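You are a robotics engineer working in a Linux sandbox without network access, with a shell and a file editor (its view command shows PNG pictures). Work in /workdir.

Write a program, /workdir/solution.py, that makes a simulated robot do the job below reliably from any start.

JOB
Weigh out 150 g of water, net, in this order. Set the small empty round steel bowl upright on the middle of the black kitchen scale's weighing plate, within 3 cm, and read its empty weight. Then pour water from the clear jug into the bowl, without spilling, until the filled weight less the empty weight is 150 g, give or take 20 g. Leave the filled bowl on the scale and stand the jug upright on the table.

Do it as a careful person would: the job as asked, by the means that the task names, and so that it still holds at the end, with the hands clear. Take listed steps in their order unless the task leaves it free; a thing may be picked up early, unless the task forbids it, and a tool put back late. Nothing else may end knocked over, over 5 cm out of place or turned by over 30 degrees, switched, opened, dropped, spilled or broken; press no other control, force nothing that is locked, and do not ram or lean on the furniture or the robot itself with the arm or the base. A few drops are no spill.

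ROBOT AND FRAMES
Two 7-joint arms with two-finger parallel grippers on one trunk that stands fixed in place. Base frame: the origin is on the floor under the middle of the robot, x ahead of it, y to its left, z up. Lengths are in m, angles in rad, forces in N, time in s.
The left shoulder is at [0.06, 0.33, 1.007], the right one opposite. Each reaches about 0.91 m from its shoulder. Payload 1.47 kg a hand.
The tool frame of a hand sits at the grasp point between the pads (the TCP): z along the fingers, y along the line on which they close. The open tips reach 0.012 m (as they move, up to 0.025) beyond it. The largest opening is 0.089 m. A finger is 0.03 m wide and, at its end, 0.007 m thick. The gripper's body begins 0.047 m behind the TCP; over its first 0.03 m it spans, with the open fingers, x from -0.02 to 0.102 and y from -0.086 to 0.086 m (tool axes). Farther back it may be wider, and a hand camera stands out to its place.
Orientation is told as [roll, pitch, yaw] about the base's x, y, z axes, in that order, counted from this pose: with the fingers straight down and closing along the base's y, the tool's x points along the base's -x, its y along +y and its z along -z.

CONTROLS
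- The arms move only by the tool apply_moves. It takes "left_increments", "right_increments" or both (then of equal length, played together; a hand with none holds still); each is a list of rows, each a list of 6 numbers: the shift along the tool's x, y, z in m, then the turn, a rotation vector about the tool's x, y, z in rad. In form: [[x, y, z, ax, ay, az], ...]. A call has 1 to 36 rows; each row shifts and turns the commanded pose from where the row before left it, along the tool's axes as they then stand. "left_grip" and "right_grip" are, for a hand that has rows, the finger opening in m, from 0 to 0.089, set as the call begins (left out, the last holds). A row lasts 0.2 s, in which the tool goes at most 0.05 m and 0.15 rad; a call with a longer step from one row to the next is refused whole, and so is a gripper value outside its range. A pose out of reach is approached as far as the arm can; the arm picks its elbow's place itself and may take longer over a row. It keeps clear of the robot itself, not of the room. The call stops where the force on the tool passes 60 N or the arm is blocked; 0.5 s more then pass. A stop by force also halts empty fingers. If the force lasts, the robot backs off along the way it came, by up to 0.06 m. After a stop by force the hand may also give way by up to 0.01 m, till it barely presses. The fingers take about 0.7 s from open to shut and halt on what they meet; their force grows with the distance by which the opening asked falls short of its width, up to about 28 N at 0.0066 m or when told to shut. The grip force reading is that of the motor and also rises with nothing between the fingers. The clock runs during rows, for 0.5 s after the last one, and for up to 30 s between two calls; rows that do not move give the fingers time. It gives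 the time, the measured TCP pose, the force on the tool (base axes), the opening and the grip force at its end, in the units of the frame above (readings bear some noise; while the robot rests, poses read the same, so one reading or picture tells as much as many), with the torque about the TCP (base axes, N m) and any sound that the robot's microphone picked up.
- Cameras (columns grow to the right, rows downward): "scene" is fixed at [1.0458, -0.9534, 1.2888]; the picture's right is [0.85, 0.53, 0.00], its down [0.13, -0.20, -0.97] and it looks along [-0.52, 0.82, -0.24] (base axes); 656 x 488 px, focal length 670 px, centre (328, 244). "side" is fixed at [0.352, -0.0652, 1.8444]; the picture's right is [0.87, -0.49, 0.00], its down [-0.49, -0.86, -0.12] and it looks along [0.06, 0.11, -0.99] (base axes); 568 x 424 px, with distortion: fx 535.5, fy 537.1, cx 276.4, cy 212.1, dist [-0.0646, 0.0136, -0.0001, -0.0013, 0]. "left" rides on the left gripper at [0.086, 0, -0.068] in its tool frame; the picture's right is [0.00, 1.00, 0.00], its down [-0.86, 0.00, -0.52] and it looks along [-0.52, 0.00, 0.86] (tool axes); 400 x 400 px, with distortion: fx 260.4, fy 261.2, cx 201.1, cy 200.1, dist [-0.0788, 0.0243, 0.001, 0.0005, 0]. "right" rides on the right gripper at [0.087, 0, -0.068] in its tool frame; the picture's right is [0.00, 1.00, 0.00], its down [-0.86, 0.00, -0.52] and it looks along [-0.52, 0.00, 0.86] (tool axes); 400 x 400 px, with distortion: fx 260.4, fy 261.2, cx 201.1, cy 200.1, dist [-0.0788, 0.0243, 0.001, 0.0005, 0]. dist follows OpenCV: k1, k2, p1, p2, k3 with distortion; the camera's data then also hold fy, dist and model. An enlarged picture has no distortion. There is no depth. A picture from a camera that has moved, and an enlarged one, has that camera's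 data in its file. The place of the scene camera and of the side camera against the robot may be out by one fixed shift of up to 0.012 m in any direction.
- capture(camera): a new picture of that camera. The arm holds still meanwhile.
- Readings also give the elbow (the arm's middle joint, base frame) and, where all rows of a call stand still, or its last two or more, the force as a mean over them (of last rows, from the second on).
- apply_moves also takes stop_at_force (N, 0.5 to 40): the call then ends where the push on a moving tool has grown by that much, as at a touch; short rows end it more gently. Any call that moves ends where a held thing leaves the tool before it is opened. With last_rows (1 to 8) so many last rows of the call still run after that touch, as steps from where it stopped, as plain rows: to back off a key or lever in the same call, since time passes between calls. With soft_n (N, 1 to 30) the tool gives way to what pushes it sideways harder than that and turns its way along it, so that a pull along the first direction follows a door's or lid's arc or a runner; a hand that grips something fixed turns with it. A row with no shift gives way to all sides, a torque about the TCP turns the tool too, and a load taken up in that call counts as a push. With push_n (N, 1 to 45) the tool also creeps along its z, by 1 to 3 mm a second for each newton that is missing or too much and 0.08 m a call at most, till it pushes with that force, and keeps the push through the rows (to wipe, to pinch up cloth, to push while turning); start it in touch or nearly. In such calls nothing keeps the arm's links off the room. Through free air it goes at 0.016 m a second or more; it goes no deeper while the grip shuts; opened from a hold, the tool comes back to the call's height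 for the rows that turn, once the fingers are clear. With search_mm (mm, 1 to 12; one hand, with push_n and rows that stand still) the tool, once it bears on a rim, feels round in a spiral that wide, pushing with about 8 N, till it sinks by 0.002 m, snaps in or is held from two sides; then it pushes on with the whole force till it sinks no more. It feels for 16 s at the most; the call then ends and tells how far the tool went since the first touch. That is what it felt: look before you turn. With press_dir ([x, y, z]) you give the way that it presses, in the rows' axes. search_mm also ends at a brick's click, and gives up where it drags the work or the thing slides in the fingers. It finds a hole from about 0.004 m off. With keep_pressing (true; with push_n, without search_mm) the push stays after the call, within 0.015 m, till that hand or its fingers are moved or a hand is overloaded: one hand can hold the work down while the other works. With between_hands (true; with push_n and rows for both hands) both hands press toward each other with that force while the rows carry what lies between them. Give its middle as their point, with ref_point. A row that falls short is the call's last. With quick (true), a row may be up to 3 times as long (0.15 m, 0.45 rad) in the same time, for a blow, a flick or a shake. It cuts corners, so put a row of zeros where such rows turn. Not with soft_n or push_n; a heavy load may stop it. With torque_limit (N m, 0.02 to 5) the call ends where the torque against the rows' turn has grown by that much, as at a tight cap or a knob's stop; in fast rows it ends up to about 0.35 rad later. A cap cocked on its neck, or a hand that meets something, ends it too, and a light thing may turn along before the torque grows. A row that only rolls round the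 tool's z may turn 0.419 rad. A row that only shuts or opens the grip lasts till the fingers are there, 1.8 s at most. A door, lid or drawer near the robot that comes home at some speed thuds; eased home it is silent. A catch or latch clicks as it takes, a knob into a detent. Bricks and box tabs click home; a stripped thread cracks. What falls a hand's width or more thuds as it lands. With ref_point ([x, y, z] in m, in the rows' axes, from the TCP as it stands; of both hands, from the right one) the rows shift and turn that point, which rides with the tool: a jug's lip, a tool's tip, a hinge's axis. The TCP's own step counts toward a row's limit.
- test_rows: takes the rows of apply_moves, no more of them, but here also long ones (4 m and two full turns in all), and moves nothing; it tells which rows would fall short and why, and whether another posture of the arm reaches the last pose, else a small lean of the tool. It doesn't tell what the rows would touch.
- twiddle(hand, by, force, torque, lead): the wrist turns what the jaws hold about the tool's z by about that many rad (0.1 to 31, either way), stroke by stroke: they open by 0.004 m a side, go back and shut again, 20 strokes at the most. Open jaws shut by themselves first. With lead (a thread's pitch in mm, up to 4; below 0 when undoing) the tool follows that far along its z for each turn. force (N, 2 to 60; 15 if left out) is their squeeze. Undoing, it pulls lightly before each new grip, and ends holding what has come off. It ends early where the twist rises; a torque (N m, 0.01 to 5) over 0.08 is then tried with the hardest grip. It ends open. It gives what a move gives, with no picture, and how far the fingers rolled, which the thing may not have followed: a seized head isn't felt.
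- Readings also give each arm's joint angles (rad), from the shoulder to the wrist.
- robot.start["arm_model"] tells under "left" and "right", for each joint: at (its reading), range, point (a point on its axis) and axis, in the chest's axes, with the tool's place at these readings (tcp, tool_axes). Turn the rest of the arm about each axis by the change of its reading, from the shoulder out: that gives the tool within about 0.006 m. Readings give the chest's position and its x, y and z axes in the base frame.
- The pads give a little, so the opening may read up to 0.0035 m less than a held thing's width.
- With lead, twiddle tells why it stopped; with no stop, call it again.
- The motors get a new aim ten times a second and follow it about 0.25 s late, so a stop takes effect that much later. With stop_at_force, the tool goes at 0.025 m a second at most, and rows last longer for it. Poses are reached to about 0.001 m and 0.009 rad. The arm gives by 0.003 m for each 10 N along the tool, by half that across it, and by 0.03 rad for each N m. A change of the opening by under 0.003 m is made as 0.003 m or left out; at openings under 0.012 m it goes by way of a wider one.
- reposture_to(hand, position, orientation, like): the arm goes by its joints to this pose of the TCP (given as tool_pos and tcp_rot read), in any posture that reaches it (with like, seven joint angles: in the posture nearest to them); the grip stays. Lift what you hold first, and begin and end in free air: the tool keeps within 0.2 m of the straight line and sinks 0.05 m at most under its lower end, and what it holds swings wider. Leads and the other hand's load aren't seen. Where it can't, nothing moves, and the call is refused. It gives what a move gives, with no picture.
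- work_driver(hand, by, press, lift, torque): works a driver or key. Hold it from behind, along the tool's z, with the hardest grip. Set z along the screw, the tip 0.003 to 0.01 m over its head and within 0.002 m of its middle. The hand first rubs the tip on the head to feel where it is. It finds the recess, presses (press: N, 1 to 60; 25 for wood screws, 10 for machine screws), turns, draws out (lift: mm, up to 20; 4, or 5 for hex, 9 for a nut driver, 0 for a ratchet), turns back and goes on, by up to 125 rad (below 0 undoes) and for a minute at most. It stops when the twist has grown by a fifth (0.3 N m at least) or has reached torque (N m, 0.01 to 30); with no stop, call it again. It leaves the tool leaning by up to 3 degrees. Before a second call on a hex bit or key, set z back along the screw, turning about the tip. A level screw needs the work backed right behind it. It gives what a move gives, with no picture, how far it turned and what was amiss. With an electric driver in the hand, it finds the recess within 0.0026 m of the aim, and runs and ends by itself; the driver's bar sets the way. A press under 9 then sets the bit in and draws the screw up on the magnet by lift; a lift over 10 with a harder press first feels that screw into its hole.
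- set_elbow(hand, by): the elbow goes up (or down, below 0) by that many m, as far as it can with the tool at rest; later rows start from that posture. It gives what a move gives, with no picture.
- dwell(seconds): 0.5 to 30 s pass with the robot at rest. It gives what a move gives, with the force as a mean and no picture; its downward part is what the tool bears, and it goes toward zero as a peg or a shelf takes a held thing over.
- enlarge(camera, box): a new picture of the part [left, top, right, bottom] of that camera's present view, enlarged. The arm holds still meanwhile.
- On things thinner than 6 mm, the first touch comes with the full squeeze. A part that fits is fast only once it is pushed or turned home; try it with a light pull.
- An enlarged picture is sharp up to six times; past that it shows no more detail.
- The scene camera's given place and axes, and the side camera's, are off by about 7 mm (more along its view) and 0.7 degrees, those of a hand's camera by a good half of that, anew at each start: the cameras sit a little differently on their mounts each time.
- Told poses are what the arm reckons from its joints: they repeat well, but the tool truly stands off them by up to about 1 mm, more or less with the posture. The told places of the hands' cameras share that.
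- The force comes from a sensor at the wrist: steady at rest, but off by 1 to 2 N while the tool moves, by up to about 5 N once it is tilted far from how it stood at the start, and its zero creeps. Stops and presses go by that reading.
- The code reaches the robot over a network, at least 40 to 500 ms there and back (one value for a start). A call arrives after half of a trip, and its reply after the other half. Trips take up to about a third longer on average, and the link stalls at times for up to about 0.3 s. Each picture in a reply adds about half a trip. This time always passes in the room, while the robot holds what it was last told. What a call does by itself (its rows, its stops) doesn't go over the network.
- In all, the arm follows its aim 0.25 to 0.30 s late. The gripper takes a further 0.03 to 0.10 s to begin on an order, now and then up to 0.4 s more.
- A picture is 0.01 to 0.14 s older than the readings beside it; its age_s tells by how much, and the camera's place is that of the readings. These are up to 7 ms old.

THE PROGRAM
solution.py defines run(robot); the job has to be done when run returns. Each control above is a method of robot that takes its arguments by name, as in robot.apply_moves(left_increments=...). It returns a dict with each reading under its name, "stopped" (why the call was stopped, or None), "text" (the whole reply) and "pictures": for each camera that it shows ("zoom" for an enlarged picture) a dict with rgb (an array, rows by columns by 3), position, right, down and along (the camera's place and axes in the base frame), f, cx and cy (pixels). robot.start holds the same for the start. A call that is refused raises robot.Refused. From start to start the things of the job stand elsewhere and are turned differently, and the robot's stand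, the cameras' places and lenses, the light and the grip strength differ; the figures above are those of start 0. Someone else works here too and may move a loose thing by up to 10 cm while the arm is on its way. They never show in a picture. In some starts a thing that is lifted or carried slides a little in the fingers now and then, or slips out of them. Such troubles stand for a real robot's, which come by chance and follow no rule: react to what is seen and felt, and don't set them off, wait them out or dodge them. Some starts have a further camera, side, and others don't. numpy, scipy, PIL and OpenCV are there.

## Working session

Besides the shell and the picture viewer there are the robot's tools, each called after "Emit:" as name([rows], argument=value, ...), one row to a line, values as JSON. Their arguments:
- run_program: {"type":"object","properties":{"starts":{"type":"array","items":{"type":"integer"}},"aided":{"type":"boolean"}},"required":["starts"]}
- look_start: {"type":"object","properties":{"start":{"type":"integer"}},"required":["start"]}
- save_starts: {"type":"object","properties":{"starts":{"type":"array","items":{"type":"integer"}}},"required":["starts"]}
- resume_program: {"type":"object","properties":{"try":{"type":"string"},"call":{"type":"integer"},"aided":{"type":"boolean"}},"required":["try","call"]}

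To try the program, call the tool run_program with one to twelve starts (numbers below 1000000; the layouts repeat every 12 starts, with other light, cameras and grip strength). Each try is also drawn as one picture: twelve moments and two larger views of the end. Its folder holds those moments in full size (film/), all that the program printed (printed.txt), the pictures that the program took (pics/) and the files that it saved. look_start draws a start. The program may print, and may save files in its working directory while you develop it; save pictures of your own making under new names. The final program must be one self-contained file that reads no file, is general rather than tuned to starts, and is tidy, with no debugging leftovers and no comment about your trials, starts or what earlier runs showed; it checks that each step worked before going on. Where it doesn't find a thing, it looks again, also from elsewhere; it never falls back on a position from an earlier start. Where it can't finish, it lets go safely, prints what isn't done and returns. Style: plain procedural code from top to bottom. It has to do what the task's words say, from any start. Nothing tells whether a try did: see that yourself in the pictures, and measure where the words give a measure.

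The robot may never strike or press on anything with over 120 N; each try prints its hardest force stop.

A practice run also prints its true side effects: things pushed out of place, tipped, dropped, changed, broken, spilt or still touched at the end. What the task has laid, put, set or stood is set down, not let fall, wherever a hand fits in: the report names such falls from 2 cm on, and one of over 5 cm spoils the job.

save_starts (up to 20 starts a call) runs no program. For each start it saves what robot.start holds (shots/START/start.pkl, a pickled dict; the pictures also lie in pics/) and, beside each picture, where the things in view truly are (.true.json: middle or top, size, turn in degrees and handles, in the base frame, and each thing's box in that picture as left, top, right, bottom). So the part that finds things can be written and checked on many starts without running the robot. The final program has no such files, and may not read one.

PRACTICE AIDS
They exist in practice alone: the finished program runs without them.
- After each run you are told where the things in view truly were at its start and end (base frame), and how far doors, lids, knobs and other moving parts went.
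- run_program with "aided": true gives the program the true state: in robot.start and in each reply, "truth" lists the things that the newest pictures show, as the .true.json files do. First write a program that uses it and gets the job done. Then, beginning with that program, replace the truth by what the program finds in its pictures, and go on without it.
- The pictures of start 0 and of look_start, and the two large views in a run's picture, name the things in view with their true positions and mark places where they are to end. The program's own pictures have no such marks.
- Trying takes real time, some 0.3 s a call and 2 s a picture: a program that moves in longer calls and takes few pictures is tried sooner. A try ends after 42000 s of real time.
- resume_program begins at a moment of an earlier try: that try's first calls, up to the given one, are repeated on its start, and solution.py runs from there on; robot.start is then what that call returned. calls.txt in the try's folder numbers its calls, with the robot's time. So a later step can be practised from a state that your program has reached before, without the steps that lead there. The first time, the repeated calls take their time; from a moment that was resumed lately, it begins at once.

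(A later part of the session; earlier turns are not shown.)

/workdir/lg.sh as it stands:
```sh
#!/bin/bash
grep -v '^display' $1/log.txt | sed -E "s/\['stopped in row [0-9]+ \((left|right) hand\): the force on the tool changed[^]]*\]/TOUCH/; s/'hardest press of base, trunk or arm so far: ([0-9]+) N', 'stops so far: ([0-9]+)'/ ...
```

```bash
cd /workdir && ./lg.sh runs/015_start11 | cut -c1-190 | sed -E 's/ F \[[^]]*\]//'
```

```text
R 5.3 [.36,-.38,1.21] gap .0888 q [-.6,-.6,.0,1.9,.5,1.8,1.6] e-.26 6s 
L 7.9 [.36,.15,1.2] gap .0888 q [.7,-.4,-.0,1.8,-.1,1.6,-2.5] e0.38 3s 
mounts {'right': array([ .00298306,-.00025277,-.00336712]),'left': array([-.00056192, .0026 , .00352906])}
sighting scale [.64,.275,.82,.14,1.0] 1.42
look 1 scale [.64,.275] l .64 [4,0] y0 s0.99 | r .75 [4,18] y1 s1.03 | s .49 [-2,14] y-0 s1.01
sighting bowl [.65,-.055,.82,.0,1.0] 1.36
look 2 bowl [.65,-.055] l .55 [1,-1] y0 s1.00 | r .54 [4,10] y0 s1.02 | s .51 [-8,29] y0 s1.02
sighting jug [.48,.145,.82,.0,1.0] 1.02
look 3 jug [.48,.145] l .61 [3,-2] y-0 s1.01 | r .49 [2,12] y-0 s1.00 | s .39 [-7,36] y1 s1.01
feel left [ .49977624 -.03545548 .845 ] .5235290802778031
l 28.2 [.36,.15,1.2] gap .0 q [.7,-.4,-.0,1.8,-.1,1.6,-2.5] e0.38 4s 
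L 29.9 [.5,-.036,1.05] gap .0 q [.5,.3,.2,1.4,-.1,1.4,-2.4] e0.25 2s 
l 31.4 [.5,-.035,1.006] gap .0 q [.5,.3,.2,1.5,-.1,1.3,-2.4] e0.25 2s 
l 38.0 [.5,-.034,.871] gap .0 q [.5,.4,.2,1.7,-.1,1.0,-2.4] e0.24 9s 
l 41.4 [.501,-.035,.846] gap .0 q [.5,.5,.2,1.8,-.1,.9,-2.4] e0.24 4s TOUCH 
felt .8215
l 43.9 [.5,-.035,1.05] gap .0 q [.5,.3,.3,1.4,-.1,1.4,-2.4] e0.25 4s 
L 45.7 [.36,.15,1.2] gap .0 q [.7,-.4,-.0,1.8,-.1,1.6,-2.5] e0.38 3s 
l 47.2 [.36,.15,1.2] gap .0888 q [.7,-.4,-.0,1.8,-.1,1.6,-2.5] e0.38 2s 
look 4 scale [.646,.273] l .63 [2,-1] y0 s0.99 | r .75 [2,15] y1 s1.02 | s .49 [-3,10] y-0 s1.01
look 5 bowl [.649,-.055] l .55 [0,0] y0 s1.00 | r .54 [3,8] y0 s1.02 | s .51 [-8,27] y0 s1.02
look 6 jug [.48,.138] l .61 [2,-2] y-1 s1.01 | r .48 [1,10] y-1 s1.00 | s .39 [-7,29] y0 s1.02
look 7 scale [.645,.273] l .63 [3,0] y-0 s0.99 | r .75 [2,15] y1 s1.02 | s .48 [-4,11] y-1 s1.02
look 8 bowl [.648,-.056] l .55 [0,0] y0 s1.00 | r .54 [2,9] y0 s1.02 | s .50 [-8,27] y0 s1.02
look 9 jug [.479,.138] l .60 [2,-2] y-0 s1.01 | r .47 [2,11] y-1 s1.00 | s .38 [-7,29] y-0 s1.02
plan left [[230.0,-90.0,18.0],[260.0,-90.0,18.0]] .58 [[.648,-.056],[.695,.164],[.645,.273]]
L 62.8 [.566,-.126,1.05] gap .0888 q [1.0,.5,-.3,1.2,-.2,1.1,.1] e0.18 7s 
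l 64.7 [.566,-.126,.954] gap .0888 q [1.1,.5,-.3,1.5,-.2,.8,.2] e0.17 2s 
look 10 bowl [.648,-.056] l .66 [1,4] y0 s1.00 | r .37 [2,9] y0 s1.02 | s .47 [-8,27] y0 s1.02
look 11 jug [.479,.138] r .47 [1,10] y-1 s1.01 | s .16 [2,-29] y-2 s0.95
l 68.7 [.566,-.125,.954] gap .0547 q [1.1,.5,-.3,1.5,-.2,.8,.2] e0.17 2s 
l 69.9 [.573,-.127,.939] gap .0547 q [1.0,.6,-.3,1.5,-.1,.8,.1] e0.16 1s 
l 72.8 [.591,-.128,.898] gap .0547 q [1.0,.7,-.3,1.4,-.1,.8,.1] e0.15 3s 
l 74.2 [.591,-.128,.898] gap .0188 q [1.0,.7,-.3,1.4,-.1,.8,.1] e0.15 2s <bowl [.652,-.059,.863] foot .822 yaw -119.0 tilt 0>
l 76.1 [.591,-.128,.938] gap .0188 q [1.0,.6,-.3,1.4,-.1,.8,.1] e0.16 3s <bowl [.65,-.059,.9] foot .857 yaw -119.0 tilt 1>
l 78.8 [.656,.082,.938] gap .0188 q [.8,.4,-.4,1.7,-.1,.7,.1] e0.22 4s <bowl [.695,.164,.902] foot .859 yaw -103.0 tilt 1>
l 80.6 [.629,.183,.937] gap .0183 q [.8,.3,-.6,1.9,-.2,.7,.3] e0.26 3s <bowl [.647,.273,.9] foot .859 yaw -88.0 tilt 0>
look 12 scale [.645,.273] l .52 [-1,2] y-0 s0.99 | r .58 [2,15] y1 s1.02 | s .45 [-10,33] y-1 s0.99
l 85.9 [.63,.183,.918] gap .0183 q [.8,.3,-.5,2.0,-.2,.7,.3] e0.25 7s TOUCH <bowl [.648,.274,.881] foot .84 yaw -88.0 tilt 0>
l 87.0 [.63,.183,.918] gap .0428 q [.8,.3,-.5,2.0,-.2,.7,.3] e0.25 2s 
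l 89.0 [.613,.173,.964] gap .0428 q [.9,.2,-.5,1.9,-.3,.8,.3] e0.27 2s 
l 90.7 [.612,.174,1.05] gap .0428 q [.9,.1,-.5,1.8,-.3,1.0,.3] e0.28 2s 
L 94.6 [.36,.15,1.2] gap .0428 q [.7,-.5,-.0,1.8,-.1,1.6,-2.5] e0.38 5s 
l 95.9 [.36,.15,1.2] gap .0883 q [.7,-.5,-.0,1.8,-.1,1.6,-2.5] e0.38 1s 
look 13 bowl [.645,.273] l .55 [2,-1] y0 s1.00 | r .44 [4,14] y0 s1.02 | s .34 [1,32] y0 s1.04
look 14 jug [.479,.138] l .56 [1,-2] y-1 s1.01 | r .48 [2,11] y-0 s1.00 | s .37 [-7,29] y1 s1.02
look 15 scale [.645,.273] l .41 [-1,-1] y1 s1.00 | r .62 [2,14] y1 s1.02 | s .56 [-9,31] y0 s0.96
look 16 scale [.641,.293] l .42 [0,0] y1 s1.00 | r .62 [2,15] y1 s1.02 | s .70 [-5,35] y-0 s1.01
look 17 scale [.645,.273] l .41 [-1,-1] y1 s1.00 | r .63 [2,14] y1 s1.02 | s .55 [-9,31] y0 s0.96
look 18 scale [.641,.293] l .41 [-1,0] y1 s1.00 | r .63 [2,15] y1 s1.02 | s .70 [-6,36] y-0 s1.02
look 19 bowl [.65,.274] l .55 [2,-1] y0 s1.00 | r .44 [4,15] y0 s1.02 | s .39 [-7,33] y0 s1.04
bowl off .022597692014575965
plan left [[140.0,90.0,.0],[140.0,90.0,.0]] .01 [[.651,.274],[.642,.294],[.642,.295]]
L 114.7 [.568,.342,1.05] gap .0883 q [-.1,-.1,.0,1.9,.2,1.1,.7] e0.33 7s 
l 116.4 [.568,.342,.973] gap .0883 q [-.1,.0,.0,2.1,.2,.9,.6] e0.34 2s 
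look 20 bowl [.651,.274] l .62 [-1,-2] y0 s1.00 | r .44 [4,14] y0 s1.03 | s .36 [-11,27] y0 s1.06
look 21 jug [.479,.137] l .42 [0,-4] y2 s0.99 | r .45 [2,10] y-0 s1.01 | s .34 [-7,29] y-0 s1.02
l 120.8 [.568,.343,.974] gap .0545 q [-.1,.0,.0,2.1,.2,.9,.6] e0.34 3s 
l 122.1 [.569,.338,.959] gap .0545 q [-.1,.0,.0,2.1,.2,.8,.6] e0.33 1s 
l 124.9 [.578,.331,.915] gap .0545 q [-.1,.1,.1,2.1,.3,.7,.6] e0.34 3s 
l 126.2 [.578,.33,.916] gap .0183 q [-.1,.1,.1,2.1,.3,.7,.6] e0.34 2s <bowl [.65,.273,.881] foot .84 yaw -87.0 tilt 0>
l 127.7 [.577,.332,.938] gap .0183 q [-.1,.1,.1,2.1,.2,.8,.6] e0.34 2s <bowl [.649,.274,.902] foot .86 yaw -88.0 tilt 1>
l 129.0 [.572,.352,.937] gap .0183 q [-.1,.1,.0,2.1,.3,.8,.6] e0.34 2s <bowl [.644,.295,.902] foot .861 yaw -87.0 tilt 0>
l 130.3 [.572,.353,.937] gap .0183 q [-.1,.1,.0,2.1,.3,.8,.6] e0.34 2s 
look 22 scale [.642,.295] l .26 [3,6] y0 s0.94 | r .59 [3,15] y0 s1.02 | s .61 [-6,35] y-0 s1.01
l 135.8 [.573,.352,.916] gap .0183 q [-.1,.1,.0,2.2,.3,.7,.6] e0.34 7s TOUCH <bowl [.645,.295,.881] foot .84 yaw -87.0 tilt 0>
l 136.8 [.573,.352,.916] gap .0428 q [-.1,.1,.0,2.2,.3,.7,.6] e0.34 2s 
l 139.1 [.563,.361,.964] gap .0428 q [-.1,-.0,.0,2.1,.2,.9,.6] e0.34 2s 
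l 140.8 [.562,.361,1.049] gap .0428 q [-.1,-.1,.0,1.9,.2,1.1,.7] e0.33 2s 
L 145.2 [.36,.15,1.2] gap .0428 q [.7,-.4,-.0,1.8,-.1,1.6,-2.5] e0.38 4s 
l 146.4 [.36,.15,1.2] gap .0888 q [.7,-.4,-.0,1.8,-.1,1.6,-2.5] e0.38 1s 
look 23 bowl [.642,.295] l .50 [2,-1] y0 s1.00 | r .44 [5,14] y0 s1.02 | s .39 [-7,33] y0 s1.04
look 24 jug [.479,.137] l .55 [2,-2] y-1 s1.01 | r .49 [2,11] y-0 s1.01 | s .37 [-7,29] y0 s1.02
look 25 scale [.642,.295] l .44 [-1,0] y1 s1.00 | r .62 [2,15] y1 s1.02 | s .65 [-7,36] y0 s1.03
bowl off .005122925203503595
REFUSED it found no way there; nothing moved
r 156.8 [.623,-.016,1.127] gap .0888 q [.3,.8,.6,.4,-.3,1.8,2.3] e-.23 5s ['right hand out of reach,approached as far as the arm can: row 14 (row 14: the arm is stre'] 
R 161.4 [.36,-.381,1.211] gap .0888 q [-.7,-.6,.0,1.9,.5,1.8,1.6] e-.26 3s 
shift [ .47906702 -.06 ] True
L 163.7 [.464,.22,1.05] gap .0888 q [.1,-.3,.1,2.1,.2,1.3,-1.2] e0.33 3s 
l 165.2 [.464,.22,1.018] gap .0888 q [.1,-.2,.1,2.2,.2,1.2,-1.3] e0.33 2s 
look 26 jug [.479,.137] l .55 [2,-1] y0 s1.00 | r .47 [2,11] y-1 s1.00 | s .37 [-7,31] y1 s1.01
l 169.0 [.464,.22,1.018] gap .0547 q [.1,-.2,.1,2.2,.2,1.2,-1.3] e0.33 4s 
l 170.3 [.462,.219,1.001] gap .0547 q [.1,-.2,.1,2.2,.2,1.1,-1.2] e0.33 2s 
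l 173.8 [.462,.22,.946] gap .0547 q [.1,-.2,.1,2.3,.2,1.0,-1.3] e0.33 4s 
l 174.8 [.462,.22,.946] gap .0316 q [.1,-.2,.1,2.3,.2,1.0,-1.3] e0.33 1s 
l 176.9 [.466,.203,.946] gap .0316 q [.2,-.2,.1,2.3,.2,1.0,-1.2] e0.33 3s < jug [.477,.147,.895] foot .822 yaw 102.0 tilt 0>
l 177.9 [.466,.203,.947] gap .0211 q [.2,-.2,.1,2.3,.2,1.0,-1.2] e0.32 2s < jug [.478,.145,.895] foot .822 yaw 101.0 tilt 0>
l 179.2 [.466,.202,.962] gap .0216 q [.2,-.2,.1,2.3,.2,1.0,-1.2] e0.33 2s < jug [.479,.143,.895] foot .822 yaw 102.0 tilt 0>
l 180.4 [.464,.201,.962] gap .0216 q [.2,-.2,.1,2.3,.2,1.0,-1.2] e0.33 2s < jug [.476,.141,.895] foot .822 yaw 101.0 tilt 0>
l 183.1 [.464,.01,.961] gap .0216 q [.3,.1,.3,2.0,.1,1.0,-.8] e0.29 4s < jug [.476,-.049,.895] foot .822 yaw 101.0 tilt 0>
l 186.6 [.408,-.066,.961] gap .0216 q [.5,.2,.4,1.9,-.2,1.0,1.1] e0.27 6s < jug [.467,-.061,.895] foot .822 yaw -175.0 tilt 0>
l 188.0 [.408,-.066,.961] gap .0216 q [.5,.2,.4,1.9,-.2,1.0,1.1] e0.27 3s TOUCH 
l 189.0 [.408,-.066,.961] gap .0552 q [.5,.2,.4,1.9,-.2,1.0,1.1] e0.27 1s 
l 191.7 [.395,-.067,1.101] gap .0552 q [.5,.1,.4,1.6,-.1,1.4,1.0] e0.27 3s 
l 192.9 [.395,-.067,1.101] gap .0888 q [.5,.1,.4,1.6,-.1,1.4,1.0] e0.27 1s 
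look 27 jug [.479,-.06] l .71 [0,1] y-1 s0.98 | r .56 [3,8] y0 s1.01 | s .50 [-7,24] y-2 s1.01
l 197.2 [.395,-.067,1.101] gap .034 q [.5,.1,.4,1.6,-.1,1.4,1.0] e0.27 4s 
L 201.8 [.383,-.018,1.083] gap .034 q [.3,-.3,.1,2.6,1.9,1.3,-2.4] e0.34 5s 
l 203.5 [.384,-.017,1.004] gap .034 q [.3,-.1,.1,2.6,2.0,1.4,-2.6] e0.32 2s 
l 208.0 [.383,-.018,.924] gap .034 q [.3,.2,.0,2.6,2.0,1.5,-2.8] e0.29 5s 
look 28 jug [.479,-.059] l .31 [2,6] y1 s1.02 | r .50 [3,7] y1 s1.02 | s .47 [-6,24] y-1 s1.01
l 213.4 [.386,-.063,.924] gap .034 q [.4,.2,.1,2.5,2.1,1.4,-2.8] e0.28 5s 
REFUSED it found no way there; nothing moved
r 217.1 [.622,-.014,1.126] gap .0888 q [.3,.9,.6,.4,-.3,1.8,2.3] e-.22 4s ['right hand out of reach,approached as far as the arm can: row 14 (row 14: the arm is stre'] 
look 29 bowl [.647,.295] r .48 [-2,5] y0 s1.01 | s .34 [-12,27] y0 s1.06
l 222.7 [.387,-.063,.925] gap .0104 q [.4,.2,.1,2.5,2.1,1.4,-2.8] e0.28 2s 
l 224.5 [.386,-.063,.959] gap .0104 q [.4,.1,.1,2.5,2.1,1.3,-2.7] e0.29 3s < jug [.465,-.062,.925] foot .848 yaw -175.0 tilt 3>
first drop 55.0
l 229.8 [.46,.1,.995] gap .0097 q [.3,-.3,.1,2.9,2.7,1.1,-2.6] e0.34 6s < jug [.512,.147,.945] foot .846 yaw -132.0 tilt 18>
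l 233.9 [.518,.16,1.062] gap .0097 q [.3,-.4,-.1,2.7,2.4,.9,-1.9] e0.35 36s < jug [.547,.183,.984] foot .869 yaw -131.0 tilt 46>
POUR 45.0 150 233.9
l 236.9 [.505,.149,1.059] gap .0097 q [.2,-.4,-.1,2.7,2.4,.9,-2.1] e0.35 24s < jug [.546,.184,.993] foot .882 yaw -132.0 tilt 33>
l 239.3 [.46,.1,.994] gap .0097 q [.3,-.3,.1,2.9,2.7,1.1,-2.6] e0.34 4s < jug [.512,.146,.944] foot .845 yaw -132.0 tilt 18>
l 242.4 [.386,-.062,.96] gap .0097 q [.3,.1,.2,2.5,2.1,1.3,-2.7] e0.29 5s < jug [.466,-.062,.93] foot .848 yaw -174.0 tilt 6>
l 246.3 [.387,-.062,.93] gap .0097 q [.3,.2,.2,2.5,2.1,1.4,-2.8] e0.28 6s TOUCH < jug [.467,-.062,.9] foot .819 yaw -174.0 tilt 5>
l 247.6 [.387,-.062,.93] gap .0332 q [.3,.2,.2,2.5,2.1,1.4,-2.8] e0.28 14s < jug [.466,-.063,.895] foot .822 yaw 176.0 tilt 0>
l 249.8 [.383,-.012,.928] gap .0332 q [.2,.2,.1,2.6,2.0,1.4,-2.8] e0.30 4s 
R 254.4 [.36,-.381,1.211] gap .0888 q [-.6,-.6,.0,1.9,.5,1.8,1.6] e-.26 3s 
l 256.5 [.382,-.012,1.05] gap .0332 q [.3,-.2,.1,2.6,1.9,1.3,-2.5] e0.33 3s 
L 259.6 [.36,.15,1.2] gap .0332 q [.7,-.4,-.0,1.8,-.1,1.6,-2.5] e0.38 4s 
l 260.9 [.36,.15,1.2] gap .0888 q [.7,-.4,-.0,1.8,-.1,1.6,-2.5] e0.38 2s 
look 30 bowl [.647,.295] l .50 [2,-1] y0 s1.00 | r .50 [4,15] y0 s1.02 | s .39 [-8,33] y0 s1.04
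look 31 jug [.479,-.059] l .44 [1,0] y1 s1.00 | r .57 [3,6] y-1 s1.02 | s .51 [-6,23] y-2 s1.01
look 32 scale [.642,.295] l .51 [-1,2] y0 s1.02 | r .61 [1,15] y1 s1.02 | s .66 [-7,36] y0 s1.03
```

```bash
cd /workdir && cat mk.sh && cat src/a_head.py src/b_fit.py
```

```text
#!/bin/bash
cd /workdir; cat src/a_head.py src/b_fit.py src/b_see.py src/c_plan.py src/d_task.py src/z_log.py "$@" > solution.py; python3 -c "import solution" && wc -l solution.py
"""Weigh out 150 g of water: bowl onto the scale, read it, pour from the jug, stand the jug back.

A pose is (position, rotation matrix) of a tool.  A place is [x, y, z, yaw, size] of a thing:
the middle of its foot, its heading, and its size as a multiple of the shapes drawn below.
"""
import itertools

import cv2
import numpy as np
from scipy import ndimage
from scipy.spatial.transform import Rotation

NET, TOLERANCE = 150, 20            # g
ATTEMPTS = 8

DEG = np.pi / 180
UP = np.array([0., 0., 1.])
DOWN = np.diag([-1., 1., -1.])      # tool axes with the fingers straight down
SIDE = {"left": 1, "right": -1}
SHOULDER = {hand: np.array([.06, .33 * side, 1.007]) for hand, side in SIDE.items()}
WRIST_REACH = .64
WIDE = .089
TOUCH = 4.5                         # N
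SHUT_TIPS = .025                    # how far the shut fingers reach beyond the TCP
HAND = np.array([*itertools.product((-.015, .015), (-.045, .045), (-.01, .02)),
                 *itertools.product((-.035, .035), (-.08, 0, .08), (-.04, -.09, -.15)),
                 *itertools.product((.07, .12), (-.02, .02), (-.05, -.1)),
                 *itertools.product((-.05, .05), (-.05, .05), (-.2, -.28))])

TABLE_GUESS = .82                   # only where looking and feeling for the table begin
OVERHEAD = TABLE_GUESS + .23        # a hand at this height clears the things on the table
BOWL_RADIUS, BOWL_HEIGHT = .101, .08
SCALE_HEIGHT = .018
DISPLAY = np.array([0, -.105, SCALE_HEIGHT])    # from the foot of the plate's middle
LIP = np.array([.074, 0, .145])                 # the jug's x runs from its handle to its spout

CAMERAS = ("left", "right", "scene")
LOOKS = {"bowl": ((0, 0, .05), .135, .4),       # a ball round the thing, and the match that counts as seen
         "jug": ((0, 0, .085), .135, .37),
         "scale": ((0, -.018, .01), .155, .45)}

state = {}                          # the robot's latest readings
places = {}                         # where each thing was last seen
table = {}                          # its height
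mount_errors = {}                   # of the hands' cameras


# ---------------------------------------------------------------- geometry

def rot(axes, angles):
    return Rotation.from_euler(axes, angles).as_matrix()


def bearing(vector):
    return np.arctan2(vector[1], vector[0])


def wrap(angle):
    return (angle + np.pi) % (2 * np.pi) - np.pi


def apart(a, b):
    """Level distance between points or places."""
    return np.linalg.norm(a[..., :2] - b[..., :2], axis=-1)


def point_on(place, point):
    return place[:3] + place[4] * np.asarray(point) @ rot("z", place[3]).T


def shifted(pose, up=0., back=0.):
    return pose[0] + up * UP - back * pose[1][:, 2], pose[1]


def pose_in(readings, hand):
    return np.array(readings[hand + "_tool_pos"]), rot("xyz", readings[hand + "_tcp_rot"]) @ DOWN


def project(picture, points):
    rays = points - picture["position"]
    depth = np.maximum(rays @ picture["along"], .01)
    x, y = rays @ picture["right"] / depth, rays @ picture["down"] / depth
    if "dist" in picture:
        k1, k2, p1, p2, k3 = picture["dist"]
        r2 = x * x + y * y
        gain = 1 + r2 * (k1 + r2 * (k2 + r2 * k3))
        x, y = (x * gain + 2 * p1 * x * y + p2 * (r2 + 2 * x * x),
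                y * gain + 2 * p2 * x * y + p1 * (r2 + 2 * y * y))
    return np.stack([picture["cx"] + picture["f"] * x,
                     picture["cy"] + picture.get("fy", picture["f"]) * y], -1)


# ---------------------------------------------------------------- moving

def wrist_turn(hand, pose):
    """About the angle of the arm's last joint, for a pose with the fingers downward."""
    return wrap(SIDE[hand] * (bearing(pose[1][:, 0]) - bearing(pose[0] - SHOULDER[hand])))


def spin_between(hand, start, goal):
    """The turn about the vertical, the long way round where the wrist's stop lies between."""
    if max(start[1][2, 2], goal[1][2, 2]) > -.7:
        return 0.
    by_wrist = SIDE[hand] * (wrist_turn(hand, goal) - state[hand + "_joint angles"][6])
    rough = by_wrist + bearing(goal[0] - SHOULDER[hand]) - bearing(start[0] - SHOULDER[hand])
    return rough + wrap(bearing(goal[1][:, 0]) - bearing(start[1][:, 0]) - rough)


def reached(hand, goal):
    position, axes = pose_in(state, hand)
    return (np.linalg.norm(position - goal[0]) < .008
            and Rotation.from_matrix(axes.T @ goal[1]).magnitude() < 4 * DEG)


def move(robot, hand, goal, speed=.2, turn=.65, about=(0, 0, 0), rest=0, **options):
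    """Go to a pose, the tool's point `about` in a straight line.  Tells whether it got there."""
    start = position, axes = pose_in(state, hand)
    spin = spin_between(hand, start, goal)
    lean = Rotation.from_matrix(axes.T @ rot("z", -spin) @ goal[1]).as_rotvec()
    first, last = position + axes @ about, goal[0] + goal[1] @ about
    angle = abs(spin) + np.linalg.norm(lean)
    way = np.linalg.norm(last - first) + angle * np.linalg.norm(about)
    steps = np.convolve(np.ones(int(max(way / speed, angle / turn) / .2) + 1), np.ones(3))
    rows = []
    for t in np.cumsum(steps) / steps.sum():
        new_axes = rot("z", t * spin) @ start[1] @ Rotation.from_rotvec(t * lean).as_matrix()
        new_position = first + t * (last - first) - new_axes @ about
        rows.append(np.r_[axes.T @ (new_position - position),
                          Rotation.from_matrix(axes.T @ new_axes).as_rotvec()].tolist())
        position, axes = new_position, new_axes
    rows += [[0.] * 6] * rest
    for i in range(0, len(rows), 36):
        state.update(robot.apply_moves(**{hand + "_increments": rows[i:i + 36]}, **options))
        if state["stopped"]:
            return False
    return reached(hand, goal)


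def grip(robot, hand, opening):
    """Set the fingers and give the opening that they reached."""
    state.update(robot.apply_moves(**{hand + "_increments": [[0.] * 6], hand + "_grip": opening}))
    return state[hand + "_finger_gap"]


def holding(hand):
    return state[hand + "_finger_gap"] > .004 and state[hand + "_grasp_force"] > 8


def rise(robot, hand, height):
    """Go straight up to this height, if the hand is lower."""
    pose = pose_in(state, hand)
    if pose[0][2] < height - .005:
        move(robot, hand, shifted(pose, up=height - pose[0][2]), speed=.15)


def probe(robot, hand, goal):
    """Go slowly to a pose.  Tells whether it got there without meeting anything."""
    return move(robot, hand, goal, speed=.025, stop_at_force=TOUCH)


def lower_to_touch(robot, hand):
    """Sink until the hand, or what it holds, bears on something.  Tells whether it does."""
    move(robot, hand, shifted(pose_in(state, hand), up=-.055), speed=.012, stop_at_force=TOUCH)
    return bool(state["stopped"])


def let_go(robot, hand):
    """Set down what the hand holds, if anything, and draw the fingers straight back."""
    if holding(hand):
        lower_to_touch(robot, hand)
    if state[hand + "_finger_gap"] < .03:
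        grip(robot, hand, state[hand + "_finger_gap"] + .024)
    move(robot, hand, shifted(pose_in(state, hand), back=.05), speed=.05)


def travel(robot, hand, goal):
    """Take an empty hand to a pose, over the top of the things and with the elbow kept in."""
    if reached(hand, goal):
        return True
    rise(robot, hand, OVERHEAD)
    position, axes = above = shifted(goal, up=max(0, OVERHEAD - goal[0][2]))
    facing = -SIDE[hand] * bearing(position - .247 * axes[:, 2] - SHOULDER[hand])
    forearm = [1.8, 0, 1.4, wrist_turn(hand, above)] if axes[2, 2] < -.7 else [2.6, 2, 1.2, -2.5]
    try:
        state.update(robot.reposture_to(
            hand=hand, position=position.tolist(), like=[facing - .2, 0, .2, *forearm],
            orientation=Rotation.from_matrix(axes @ DOWN).as_euler("xyz").tolist()))
    except robot.Refused as e:
        LOG('REFUSED',e)
        move(robot, hand, above)
    return not state["stopped"] and (reached(hand, goal) or move(robot, hand, goal, speed=.15))


def stand_by(robot, hand, view=0):
    """Take a hand out of the way to where its camera overlooks the table; other views are nearer."""
    x, y, z, pitch, yaw = {"left": [(.36, .15, 1.2, -9, 0), (.46, .17, 1.2, 8, 20), (.42, .04, 1.15, -5, 25)],
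                           "right": [(.36, -.38, 1.21, -29, 60), (.46, -.2, 1.2, -12, 70), (.42, -.3, 1.12, -25, 60)]}[hand][view]
    travel(robot, hand, (np.array([x, y, z]), rot("yz", [pitch * DEG, yaw * DEG]) @ DOWN))
    if state[hand + "_finger_gap"] < WIDE - .005:
        grip(robot, hand, WIDE)




# ---------------------------------------------------------------- shapes, and matching them to pictures

def line(corners, step=.008):
    """A line through these corners, cut into short strokes."""
    points = np.vstack([np.linspace(a, b, int(np.linalg.norm(b - a) / step) + 1, endpoint=False)
                        for a, b in itertools.pairwise(np.array(corners))] + [corners[-1]])
    return np.stack([points[:-1], points[1:]], 1)


def ring(radius, height, spout=0.):
    angle = np.linspace(-np.pi, np.pi, 49)
    radius = radius + spout * np.exp(-(angle / .33) ** 2)
    points = np.c_[radius * np.cos(angle), radius * np.sin(angle), np.full(49, height)]
    return np.stack([points[:-1], points[1:]], 1)


def oblong(side, front, back, height, step):
    return line([(x, y, height) for x, y in
                 [(-side, front), (side, front), (side, back), (-side, back), (-side, front)]], step)


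def flanks(core, girth, eye):
    """The two outlines of a tube with these half widths."""
    across = np.cross(core[:, 1] - core[:, 0], eye - core.mean(1))[:, None] * girth
    across *= girth / np.linalg.norm(across, axis=-1, keepdims=True)
    return core + across, core - across


FINGER = line([(-.0148, .0444, -.022), (-.0148, .0444, .012), (.0148, .0444, .012),
               (.015, .0515, .0116), (.015, .0515, -.002)], .0015)
HANDLE = line([(-.093, 0, .033), (-.095, 0, .117), (-.091, 0, .127), (-.081, 0, .131), (-.06, 0, .131)], .006)


def shape_of(thing, place, picture, rough=False):
    """The strokes that a thing shows to a camera, in its own axes.  A rough jug is just its round body."""
    eye = (picture["position"] - place[:3]) @ rot("z", place[3]) / place[4]
    if thing == "scale":
        return np.vstack([oblong(.085, -.128, .092, .016, .016), *[oblong(.03, -.117, -.093, SCALE_HEIGHT, .007)] * 2])
    if thing == "bowl":
        return np.vstack([ring(.0693, .002), ring(.0877, .077), flanks(ring(.0936, .072), .0074, eye)[0]])
    parts = [ring(.05, .003), ring(.059, .144, spout=0 if rough else .0125)]
    graze = (.05 + .065 * eye[2]) / np.hypot(*eye[:2])
    if graze < 1:
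        wall = line([(.05, 0, 0), (.058, 0, .123)])
        parts += [wall @ rot("z", bearing(eye) + side * np.arccos(graze)).T for side in (-1, 1)]
    if not rough:
        parts += flanks(HANDLE, np.array([.005, .0113, .004]), eye)
    return np.vstack(parts)


def edges(picture, blur):
    """The direction of the picture's edges, as vectors at twice their angle; faint edges count in full."""
    down, across = np.gradient(cv2.GaussianBlur(picture["rgb"].astype(np.float32).mean(2), (0, 0), SIG))
    field = (across + 1j * down) ** 2
    field /= abs(field) + max(KK * np.median(abs(field)), FLOOR)
    return cv2.GaussianBlur(np.dstack([field.real, field.imag]), (0, 0), blur)
SIG,KK,FLOOR=.8,9,.3


def match(picture, field, shape, candidates):
    """For each candidate place, how well the edges run along the part of the shape in view: 1 at best."""
    x, y, z, yaw, size = candidates.T[..., None, None]
    level = (shape[..., 0] + 1j * shape[..., 1]) * size * np.exp(1j * yaw)
    ends = project(picture, np.stack([x + level.real, y + level.imag, z + size * shape[..., 2]], -1))
    strokes = (ends[:, :, 1] - ends[:, :, 0]) @ [1, 1j]
    length, angle = abs(strokes), 2 * np.angle(strokes)
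    seen = cv2.remap(field, ends.mean(2).astype(np.float32), None, cv2.INTER_LINEAR)
    along = -(seen[..., 0] * np.cos(angle) + seen[..., 1] * np.sin(angle))
    in_view = seen.any(2)
    return np.average(along, 1, length * in_view + 1e-9) * np.minimum(1, in_view.mean(1) / .7)


def best_near(picture, field, shape, place, step, counts):
    """The best (score, place) on a grid of so many steps to either side, in each number of a place."""
    grid = np.array(list(itertools.product(*(range(-count, count + 1) for count in counts))))
    candidates = place + step * grid * [1, 1, 1, 12, 8]
    scores = match(picture, field, shape, candidates)
    return scores.max(), candidates[scores.argmax()]


def fit(pictures, thing, guess):
    """The best (score, place) near a guess, for each close-up.  They all vote on the jug's heading."""
    fields, options = [], []
    for picture in pictures:
        millimetre = .001 * picture["f"] / np.linalg.norm(picture["position"] - guess[:3])
        _, spot = best_near(picture, edges(picture, B0 * millimetre), shape_of(thing, guess, picture, rough=True),
                            np.r_[guess[:4], 1], .003, (9, 9, 0, 3 * (thing == "scale"), 2))
        fields.append(edges(picture, B1 * millimetre))
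        turned = spot + np.outer(range(0, 360, 3) if thing == "jug" else 0, [0, 0, 0, DEG, 0])
        options.append([best_near(picture, fields[-1], shape_of(thing, place, picture), place, S1, (2, 2, 0, 0, 1))
                        for place in turned])
    fits = max(zip(*options), key=lambda option: sum(score for score, _ in option), default=[])
    DBG[:]=[sum(s for s,_ in o) for o in zip(*options)]
    for step in (.001, .001, .0005, .0005):
        fits = [best_near(picture, field, shape_of(thing, place, picture), place, step, (1, 1, 0, thing != "bowl", 1))
                for picture, field, (_, place) in zip(pictures, fields, fits)]
    return fits
B0,B1,S1,DBG=1.5,.7,.0015,[]


def mount_error(picture, pose):
    """How far a hand's camera sits off its told place, in tool axes, by where it sees the open fingers."""
    fingers = np.vstack([FINGER, FINGER * [1, -1, 1]]) @ pose[1].T
    place = np.r_[pose[0], 0, 1]
    for step, count, blur in (.0015, 11, 2), (.0004, 5, .7):
        score, place = best_near(picture, edges(picture, blur), fingers, place, step, (count, count, count, 0, 0))
    return (pose[0] - place[:3]) @ pose[1] * (score > .35)
```

```bash
cd /workdir && cat src/b_see.py src/c_plan.py
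```

```text
# ---------------------------------------------------------------- looking

def corrected(name, picture):
    """A picture with its camera's mount error taken out."""
    shift = pose_in(state, name)[1] @ mount_errors[name] if name in mount_errors else 0
    return dict(picture, position=picture["position"] + shift)


def plain_picture(robot, name):
    return corrected(name, robot.capture(camera=name)["pictures"][name])


def close_up(robot, name, middle, radius):
    """An enlarged picture of a ball of space, or None if the camera doesn't cover its middle."""
    camera = robot.start["pictures"][name]
    if name in SIDE:
        (then, axes_then), (now, axes_now) = pose_in(robot.start, name), pose_in(state, name)
        middle = then + axes_then @ axes_now.T @ (middle - now)
    size = np.array(camera["rgb"].shape[1::-1])
    pixel, depth = project(camera, middle), (middle - camera["position"]) @ camera["along"]
    if depth < .05 or (pixel < 10).any() or (pixel > size - 10).any():
        return None
    half = radius * camera["f"] / depth
    box = np.clip([pixel - half, pixel + half], 0, size).astype(int).ravel().tolist()
    return corrected(name, robot.enlarge(camera=name, box=box)["pictures"]["zoom"])


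def look(robot, thing, guess, witnesses=SIDE):
    """The place of a thing near a guess, or None unless one of the witnessing cameras sees it there."""
    middle, radius, likeness = LOOKS[thing]
    pictures = {name: picture for name in CAMERAS
                if (picture := close_up(robot, name, point_on(guess, middle), radius))}
    fits = fit(pictures.values(), thing, guess)
    seen = {name: place for name, (score, place) in zip(pictures, fits) if score > likeness}
    LOOKLOG(thing,guess,pictures,fits)
    if seen.keys().isdisjoint(witnesses):
        return None
    eyes = np.array([pictures[name]["position"] for name in seen]) - guess[:3]
    steep_and_near = eyes[:, 2] / (eyes ** 2).sum(1)
    return np.average(list(seen.values()), 0, steep_and_near ** 3)


def sightings(robot, thing):
    """The three likeliest places of a thing, from plain pictures of the whole table."""
    turns = np.arange(-16, 17, 8) * DEG if thing == "scale" else [0]
    grid = np.array([[[[x, y, table["height"], turn, 1] for x in np.arange(.26, .82, .005)]
                      for y in np.arange(-.42, .42, .005)] for turn in turns])
    if thing == "bowl" and "scale" in places:
        grid[..., 2] += SCALE_HEIGHT * (apart(grid, places["scale"]) < .09)
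    total = 0
    for name in CAMERAS:
        picture = plain_picture(robot, name)
        field, rows = edges(picture, 1), np.concatenate(grid)
        if thing != "scale":
            rows[..., 3] = bearing((rows[..., :3] - picture["position"]).T).T
        scores = [match(picture, field, shape_of(thing, row[len(row) // 2], picture, rough=True)[::2], row)
                  for row in rows]
        slack = 5 if name in SIDE else 11
        total += ndimage.maximum_filter(np.reshape(scores, grid.shape[:3]), (1, slack, slack))
    total = ndimage.uniform_filter(total, (1, 5, 5))
    if thing == "jug" and "bowl" in places:
        total[apart(grid, places["bowl"]) < .13] = 0
    for _ in range(3):
        best = grid[np.unravel_index(total.argmax(), total.shape)]
        LOG('sighting',thing,best.round(3).tolist(),round(total.max(),2))
        total[apart(grid, best) < .04] = 0
        yield best


def find(robot, thing):
    """Look for a thing where it last stood, then all over the table.  Gives its place or None."""
    for guess in itertools.chain([places[thing]] if thing in places else [], sightings(robot, thing)):
        place = look(robot, thing, guess)
        if place is not None and apart(place, guess) > .02:
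            place = look(robot, thing, place)
        if place is not None:
            return place
    return None


def has_moved(robot, thing):
    place = find(robot, thing)
    return place is not None and apart(place, places[thing]) > .02


def confirm(robot, thing, hand):
    """Let a hand's camera tell exactly where a thing stands.  False if it is no longer about there."""
    place = look(robot, thing, places[thing], [hand])
    there = (place is not None and apart(place, places[thing]) < .025
             and abs(wrap(place[3] - places[thing][3])) < 15 * DEG)
    if there:
        places[thing] = place
    return there


def survey(robot, *things):
    """Find these things with both hands out of the way, if need be from several viewpoints."""
    for thing in things:
        for view in range(3):
            for hand in ("right", "left"):
                stand_by(robot, hand, view)
            place = find(robot, thing)
            if place is not None:
                places[thing] = place
                break
        else:
            raise RuntimeError(f"the {thing} is nowhere to be seen standing upright")


def review(robot):
    """Find the things again.  Unless it has moved, the scale keeps the place measured when it was bare."""
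    survey(robot, "bowl", "jug")
    if has_moved(robot, "scale"):
        survey(robot, "scale", "bowl")


# ---------------------------------------------------------------- reading the scale

FONT = """
..+###+.. ...###... ..#####+. ..+####+. ....+##+. .+######. ..+####+. .#######+ ..+####+. ..#####.. .........
.+##++##. .+####... .###++##. .###++##. ....###+. .+#+++++. .+##++##. .+++++##+ .##+++##. .###++##. .........
.##+..##. .++.##... .##...##+ .##...##+ ...+#+#+. .##+..... .##+..++. .....+##. .##+..##+ .##...##+ ..+++.+++
.##...##+ ....##... ......##. ......##. ..+#++#+. .##++++.. .##...... .....##+. .##+..##+ +##...##+ .+##+###+
.##...+#+ ....##... .....+##. ...++##+. ..##.+#+. .######+. +##+###+. ....+#+.. .+##+##+. .##+..##+ +##+..##+
.##...+#+ ....##... ....###.. ...+##++. .+#..+#+. .##+++##+ +###++##. ....##... ..#####+. .+##+###+ +##...+#+
.##...##+ ....##... ...###... .....+##+ +#+..+#+. ......+#+ +##...##+ ...+#+... .##+..##+ ..+##++#+ +##...+#+
.##...##+ ....##... ..##+.... ......+#+ +######## ......+#+ .##...+#+ ...##+... +##...+#+ ......##+ +##...+#+
.+#+.+##. ....##... .##+..... +##...##+ ++++++##+ .##...##+ .##+..##+ ...##.... +##...+#+ .+#+.+##. +##+..##+
.+#####+. .++####++ +#######+ .+##+###. .....+#+. .+######. .+##+###. ..+##.... .##+++##+ .+#####+. .+##+###+
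..++##+.. .+######+ +#######+ ..+###+.. .....+++. ..+###+.. ..++##+.. ..+#+.... ..+####+. ..+###+.. ..+++++#+
"""     # 0 to 9 and g, in cells of 1.25 mm


def read_display(picture):
    """The grams that the scale shows in a picture, or None if they are not plain to read."""
    across, along = np.meshgrid(np.arange(-120, 120), np.arange(90, -90, -1))
    face = DISPLAY + np.dstack([across, along, 0 * along]) * .00125 / 3
    pixels = project(picture, point_on(places["scale"], face)).astype(np.float32)
    flat = cv2.remap(picture["rgb"][..., 1], pixels, None, cv2.INTER_LINEAR)
    ink = cv2.morphologyEx(flat, cv2.MORPH_BLACKHAT, np.ones((15, 15), np.uint8)).astype(np.float32)
    cells = np.array([[".+#".index(c) for c in word] for word in FONT.split()], np.float32)
    matches = np.array([cv2.matchTemplate(ink, cv2.resize(cells[i::11], None, fx=3, fy=3), cv2.TM_CCOEFF_NORMED)
                        for i in range(11)])
    digits = ndimage.maximum_filter(matches[:10], (1, 7, 11))
    to_unit, pitch = 41, 27
    endings = digits.max(0)[:, :-to_unit] + matches[10][:, to_unit:]
    row, last = np.unravel_index(endings.argmax(), endings.shape)
    text = ""
    DBG=[]
    for column in range(last, -1, -pitch):
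        DBG.append(np.round(np.sort(digits[:, row, column])[-2:].astype(float),2).tolist())
        if digits[:, row, column].max() < .7:
            break
        text = str(digits[:, row, column].argmax()) + text
    LOG('display',text,'%.2f'%endings.max(),DBG)
    return int(text) if text and endings.max() > 1.5 else None


def weigh(robot):
    """The grams that the scale shows now, or None if no camera can read them."""
    for name in ("right", "right", "scene"):
        picture = close_up(robot, name, point_on(places["scale"], DISPLAY), .055)
        grams = picture and read_display(picture)
        if grams is not None:
            return grams
    return None




def steady_weight(robot):
    """Face the display with the right hand's camera, if need be from elsewhere, and read it at rest."""
    for pitch, yaw in (-10, 76), (-22, 88), (-5, 62):
        axes = rot("yz", [pitch * DEG, places["scale"][3] + yaw * DEG]) @ DOWN
        eye = point_on(places["scale"], DISPLAY) - .45 * axes @ [-.52, 0, .855]
        travel(robot, "right", (eye - axes @ [.087, 0, -.068], axes))
        grams = weigh(robot)
        for _ in range(4):
            robot.dwell(seconds=1)
            before, grams = grams, weigh(robot)
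            if None not in (before, grams) and abs(grams - before) <= 1:
                return grams
    raise RuntimeError("the scale gives no steady reading")
# ---------------------------------------------------------------- planning

POSTS = {"bowl": [(0, 0, BOWL_HEIGHT, BOWL_RADIUS)],
         "jug": [(0, 0, .145, .06), (.055, 0, .145, .02), (-.08, 0, .145, .022)],
         "scale": [(x, y, SCALE_HEIGHT, .045) for x in (-.05, 0, .05) for y in (-.093, -.043, .007, .057)]}


def posts(*things):
    """The things as upright cylinders, a row of [x, y, top, radius] for each."""
    return np.array([[*point_on(places[thing], post[:3]), post[3] * places[thing][4]]
                     for thing in things for post in POSTS[thing]])


def clearance(points, obstacles):
    points = points[..., None, :]
    return np.maximum(apart(points, obstacles) - obstacles[:, 3], points[..., 2] - obstacles[:, 2]).min(-1)


def strain(hand, pose, obstacles):
    """Grows as a pose nears the arm's limits, an obstacle, or what stands behind the scale."""
    position, axes = pose
    points = position + HAND @ axes.T
    wrist = position - .247 * axes[:, 2] - SHOULDER[hand]
    along = wrist @ axes[:, 2]
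    stretch = np.hypot(along, np.sqrt(wrist @ wrist - along ** 2) - .076)
    margins = np.array([WRIST_REACH - stretch, clearance(points, obstacles).min(),
                        places["scale"][0] + .12 - points[:, 0].max(),
                        .2 * (160 * DEG - abs(wrist_turn(hand, pose)))])
    return np.exp(-margins / .02).sum()


def route(start, goal, obstacles, load):
    """A short level way [start, via, goal] on which the load's posts keep off the obstacles."""
    low, high = np.minimum(start, goal) - .05, np.maximum(start, goal) + .05
    vias = np.array(list(itertools.product(np.arange(low[0], places["scale"][0] + .055, .01),
                                           np.arange(low[1], high[1], .01))))
    ways = np.concatenate([np.linspace(start, vias, 20), np.linspace(vias, goal, 20)])
    gaps = np.min([apart(ways + part[:2] - start, post) - part[3] - post[3]
                   for part in load for post in obstacles], 0)
    cost = (apart(ways[1:], ways[:-1]) * (1 + 20 * np.exp(-gaps[1:] / .01))).sum(0)
    return [start, vias[cost.argmin()], goal]


def rim_pose(bowl, side, flip, lean):
    """The pose that pinches the bowl's rim on that side, the fingers along its sloping wall."""
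    return (bowl[:3] + bowl[4] * rot("z", side) @ [.091, 0, .076],
            rot("z", side) @ rot("zxy", [flip, lean, 15 * DEG]) @ DOWN)


def plan_bowl(way):
    """The hand that suits the whole way best, and its holds on the rim at the way's points."""
    obstacles = posts("jug")
    best = (np.inf,)
    for hand, side, swing, flip, lean in itertools.product(
            SIDE, range(90, 300, 10), (0, -30, 30, -60, 60), (-90, 90), (0, -18, 18)):
        holds = np.array([[side + swing * t, flip, lean] for t in (0, .5, 1)]) * DEG
        poses = [rim_pose(np.r_[stop[:2], places["bowl"][2:]], *stop[2:])
                 for a, b in itertools.pairwise(np.c_[way, holds]) for stop in np.linspace(a, b, 4)]
        poses += [shifted(poses[0], up=.14), shifted(poses[-1], up=.14)]
        cost = max(strain(hand, pose, obstacles) for pose in poses) + .005 * abs(lean) + .001 * abs(swing)
        if cost < best[0]:
            best = cost, hand, holds
    LOG('plan',best[1],np.round(best[2]/DEG)[[0,2]].tolist(),round(best[0],2),np.round(way,3).tolist())
    return best[1:]
```

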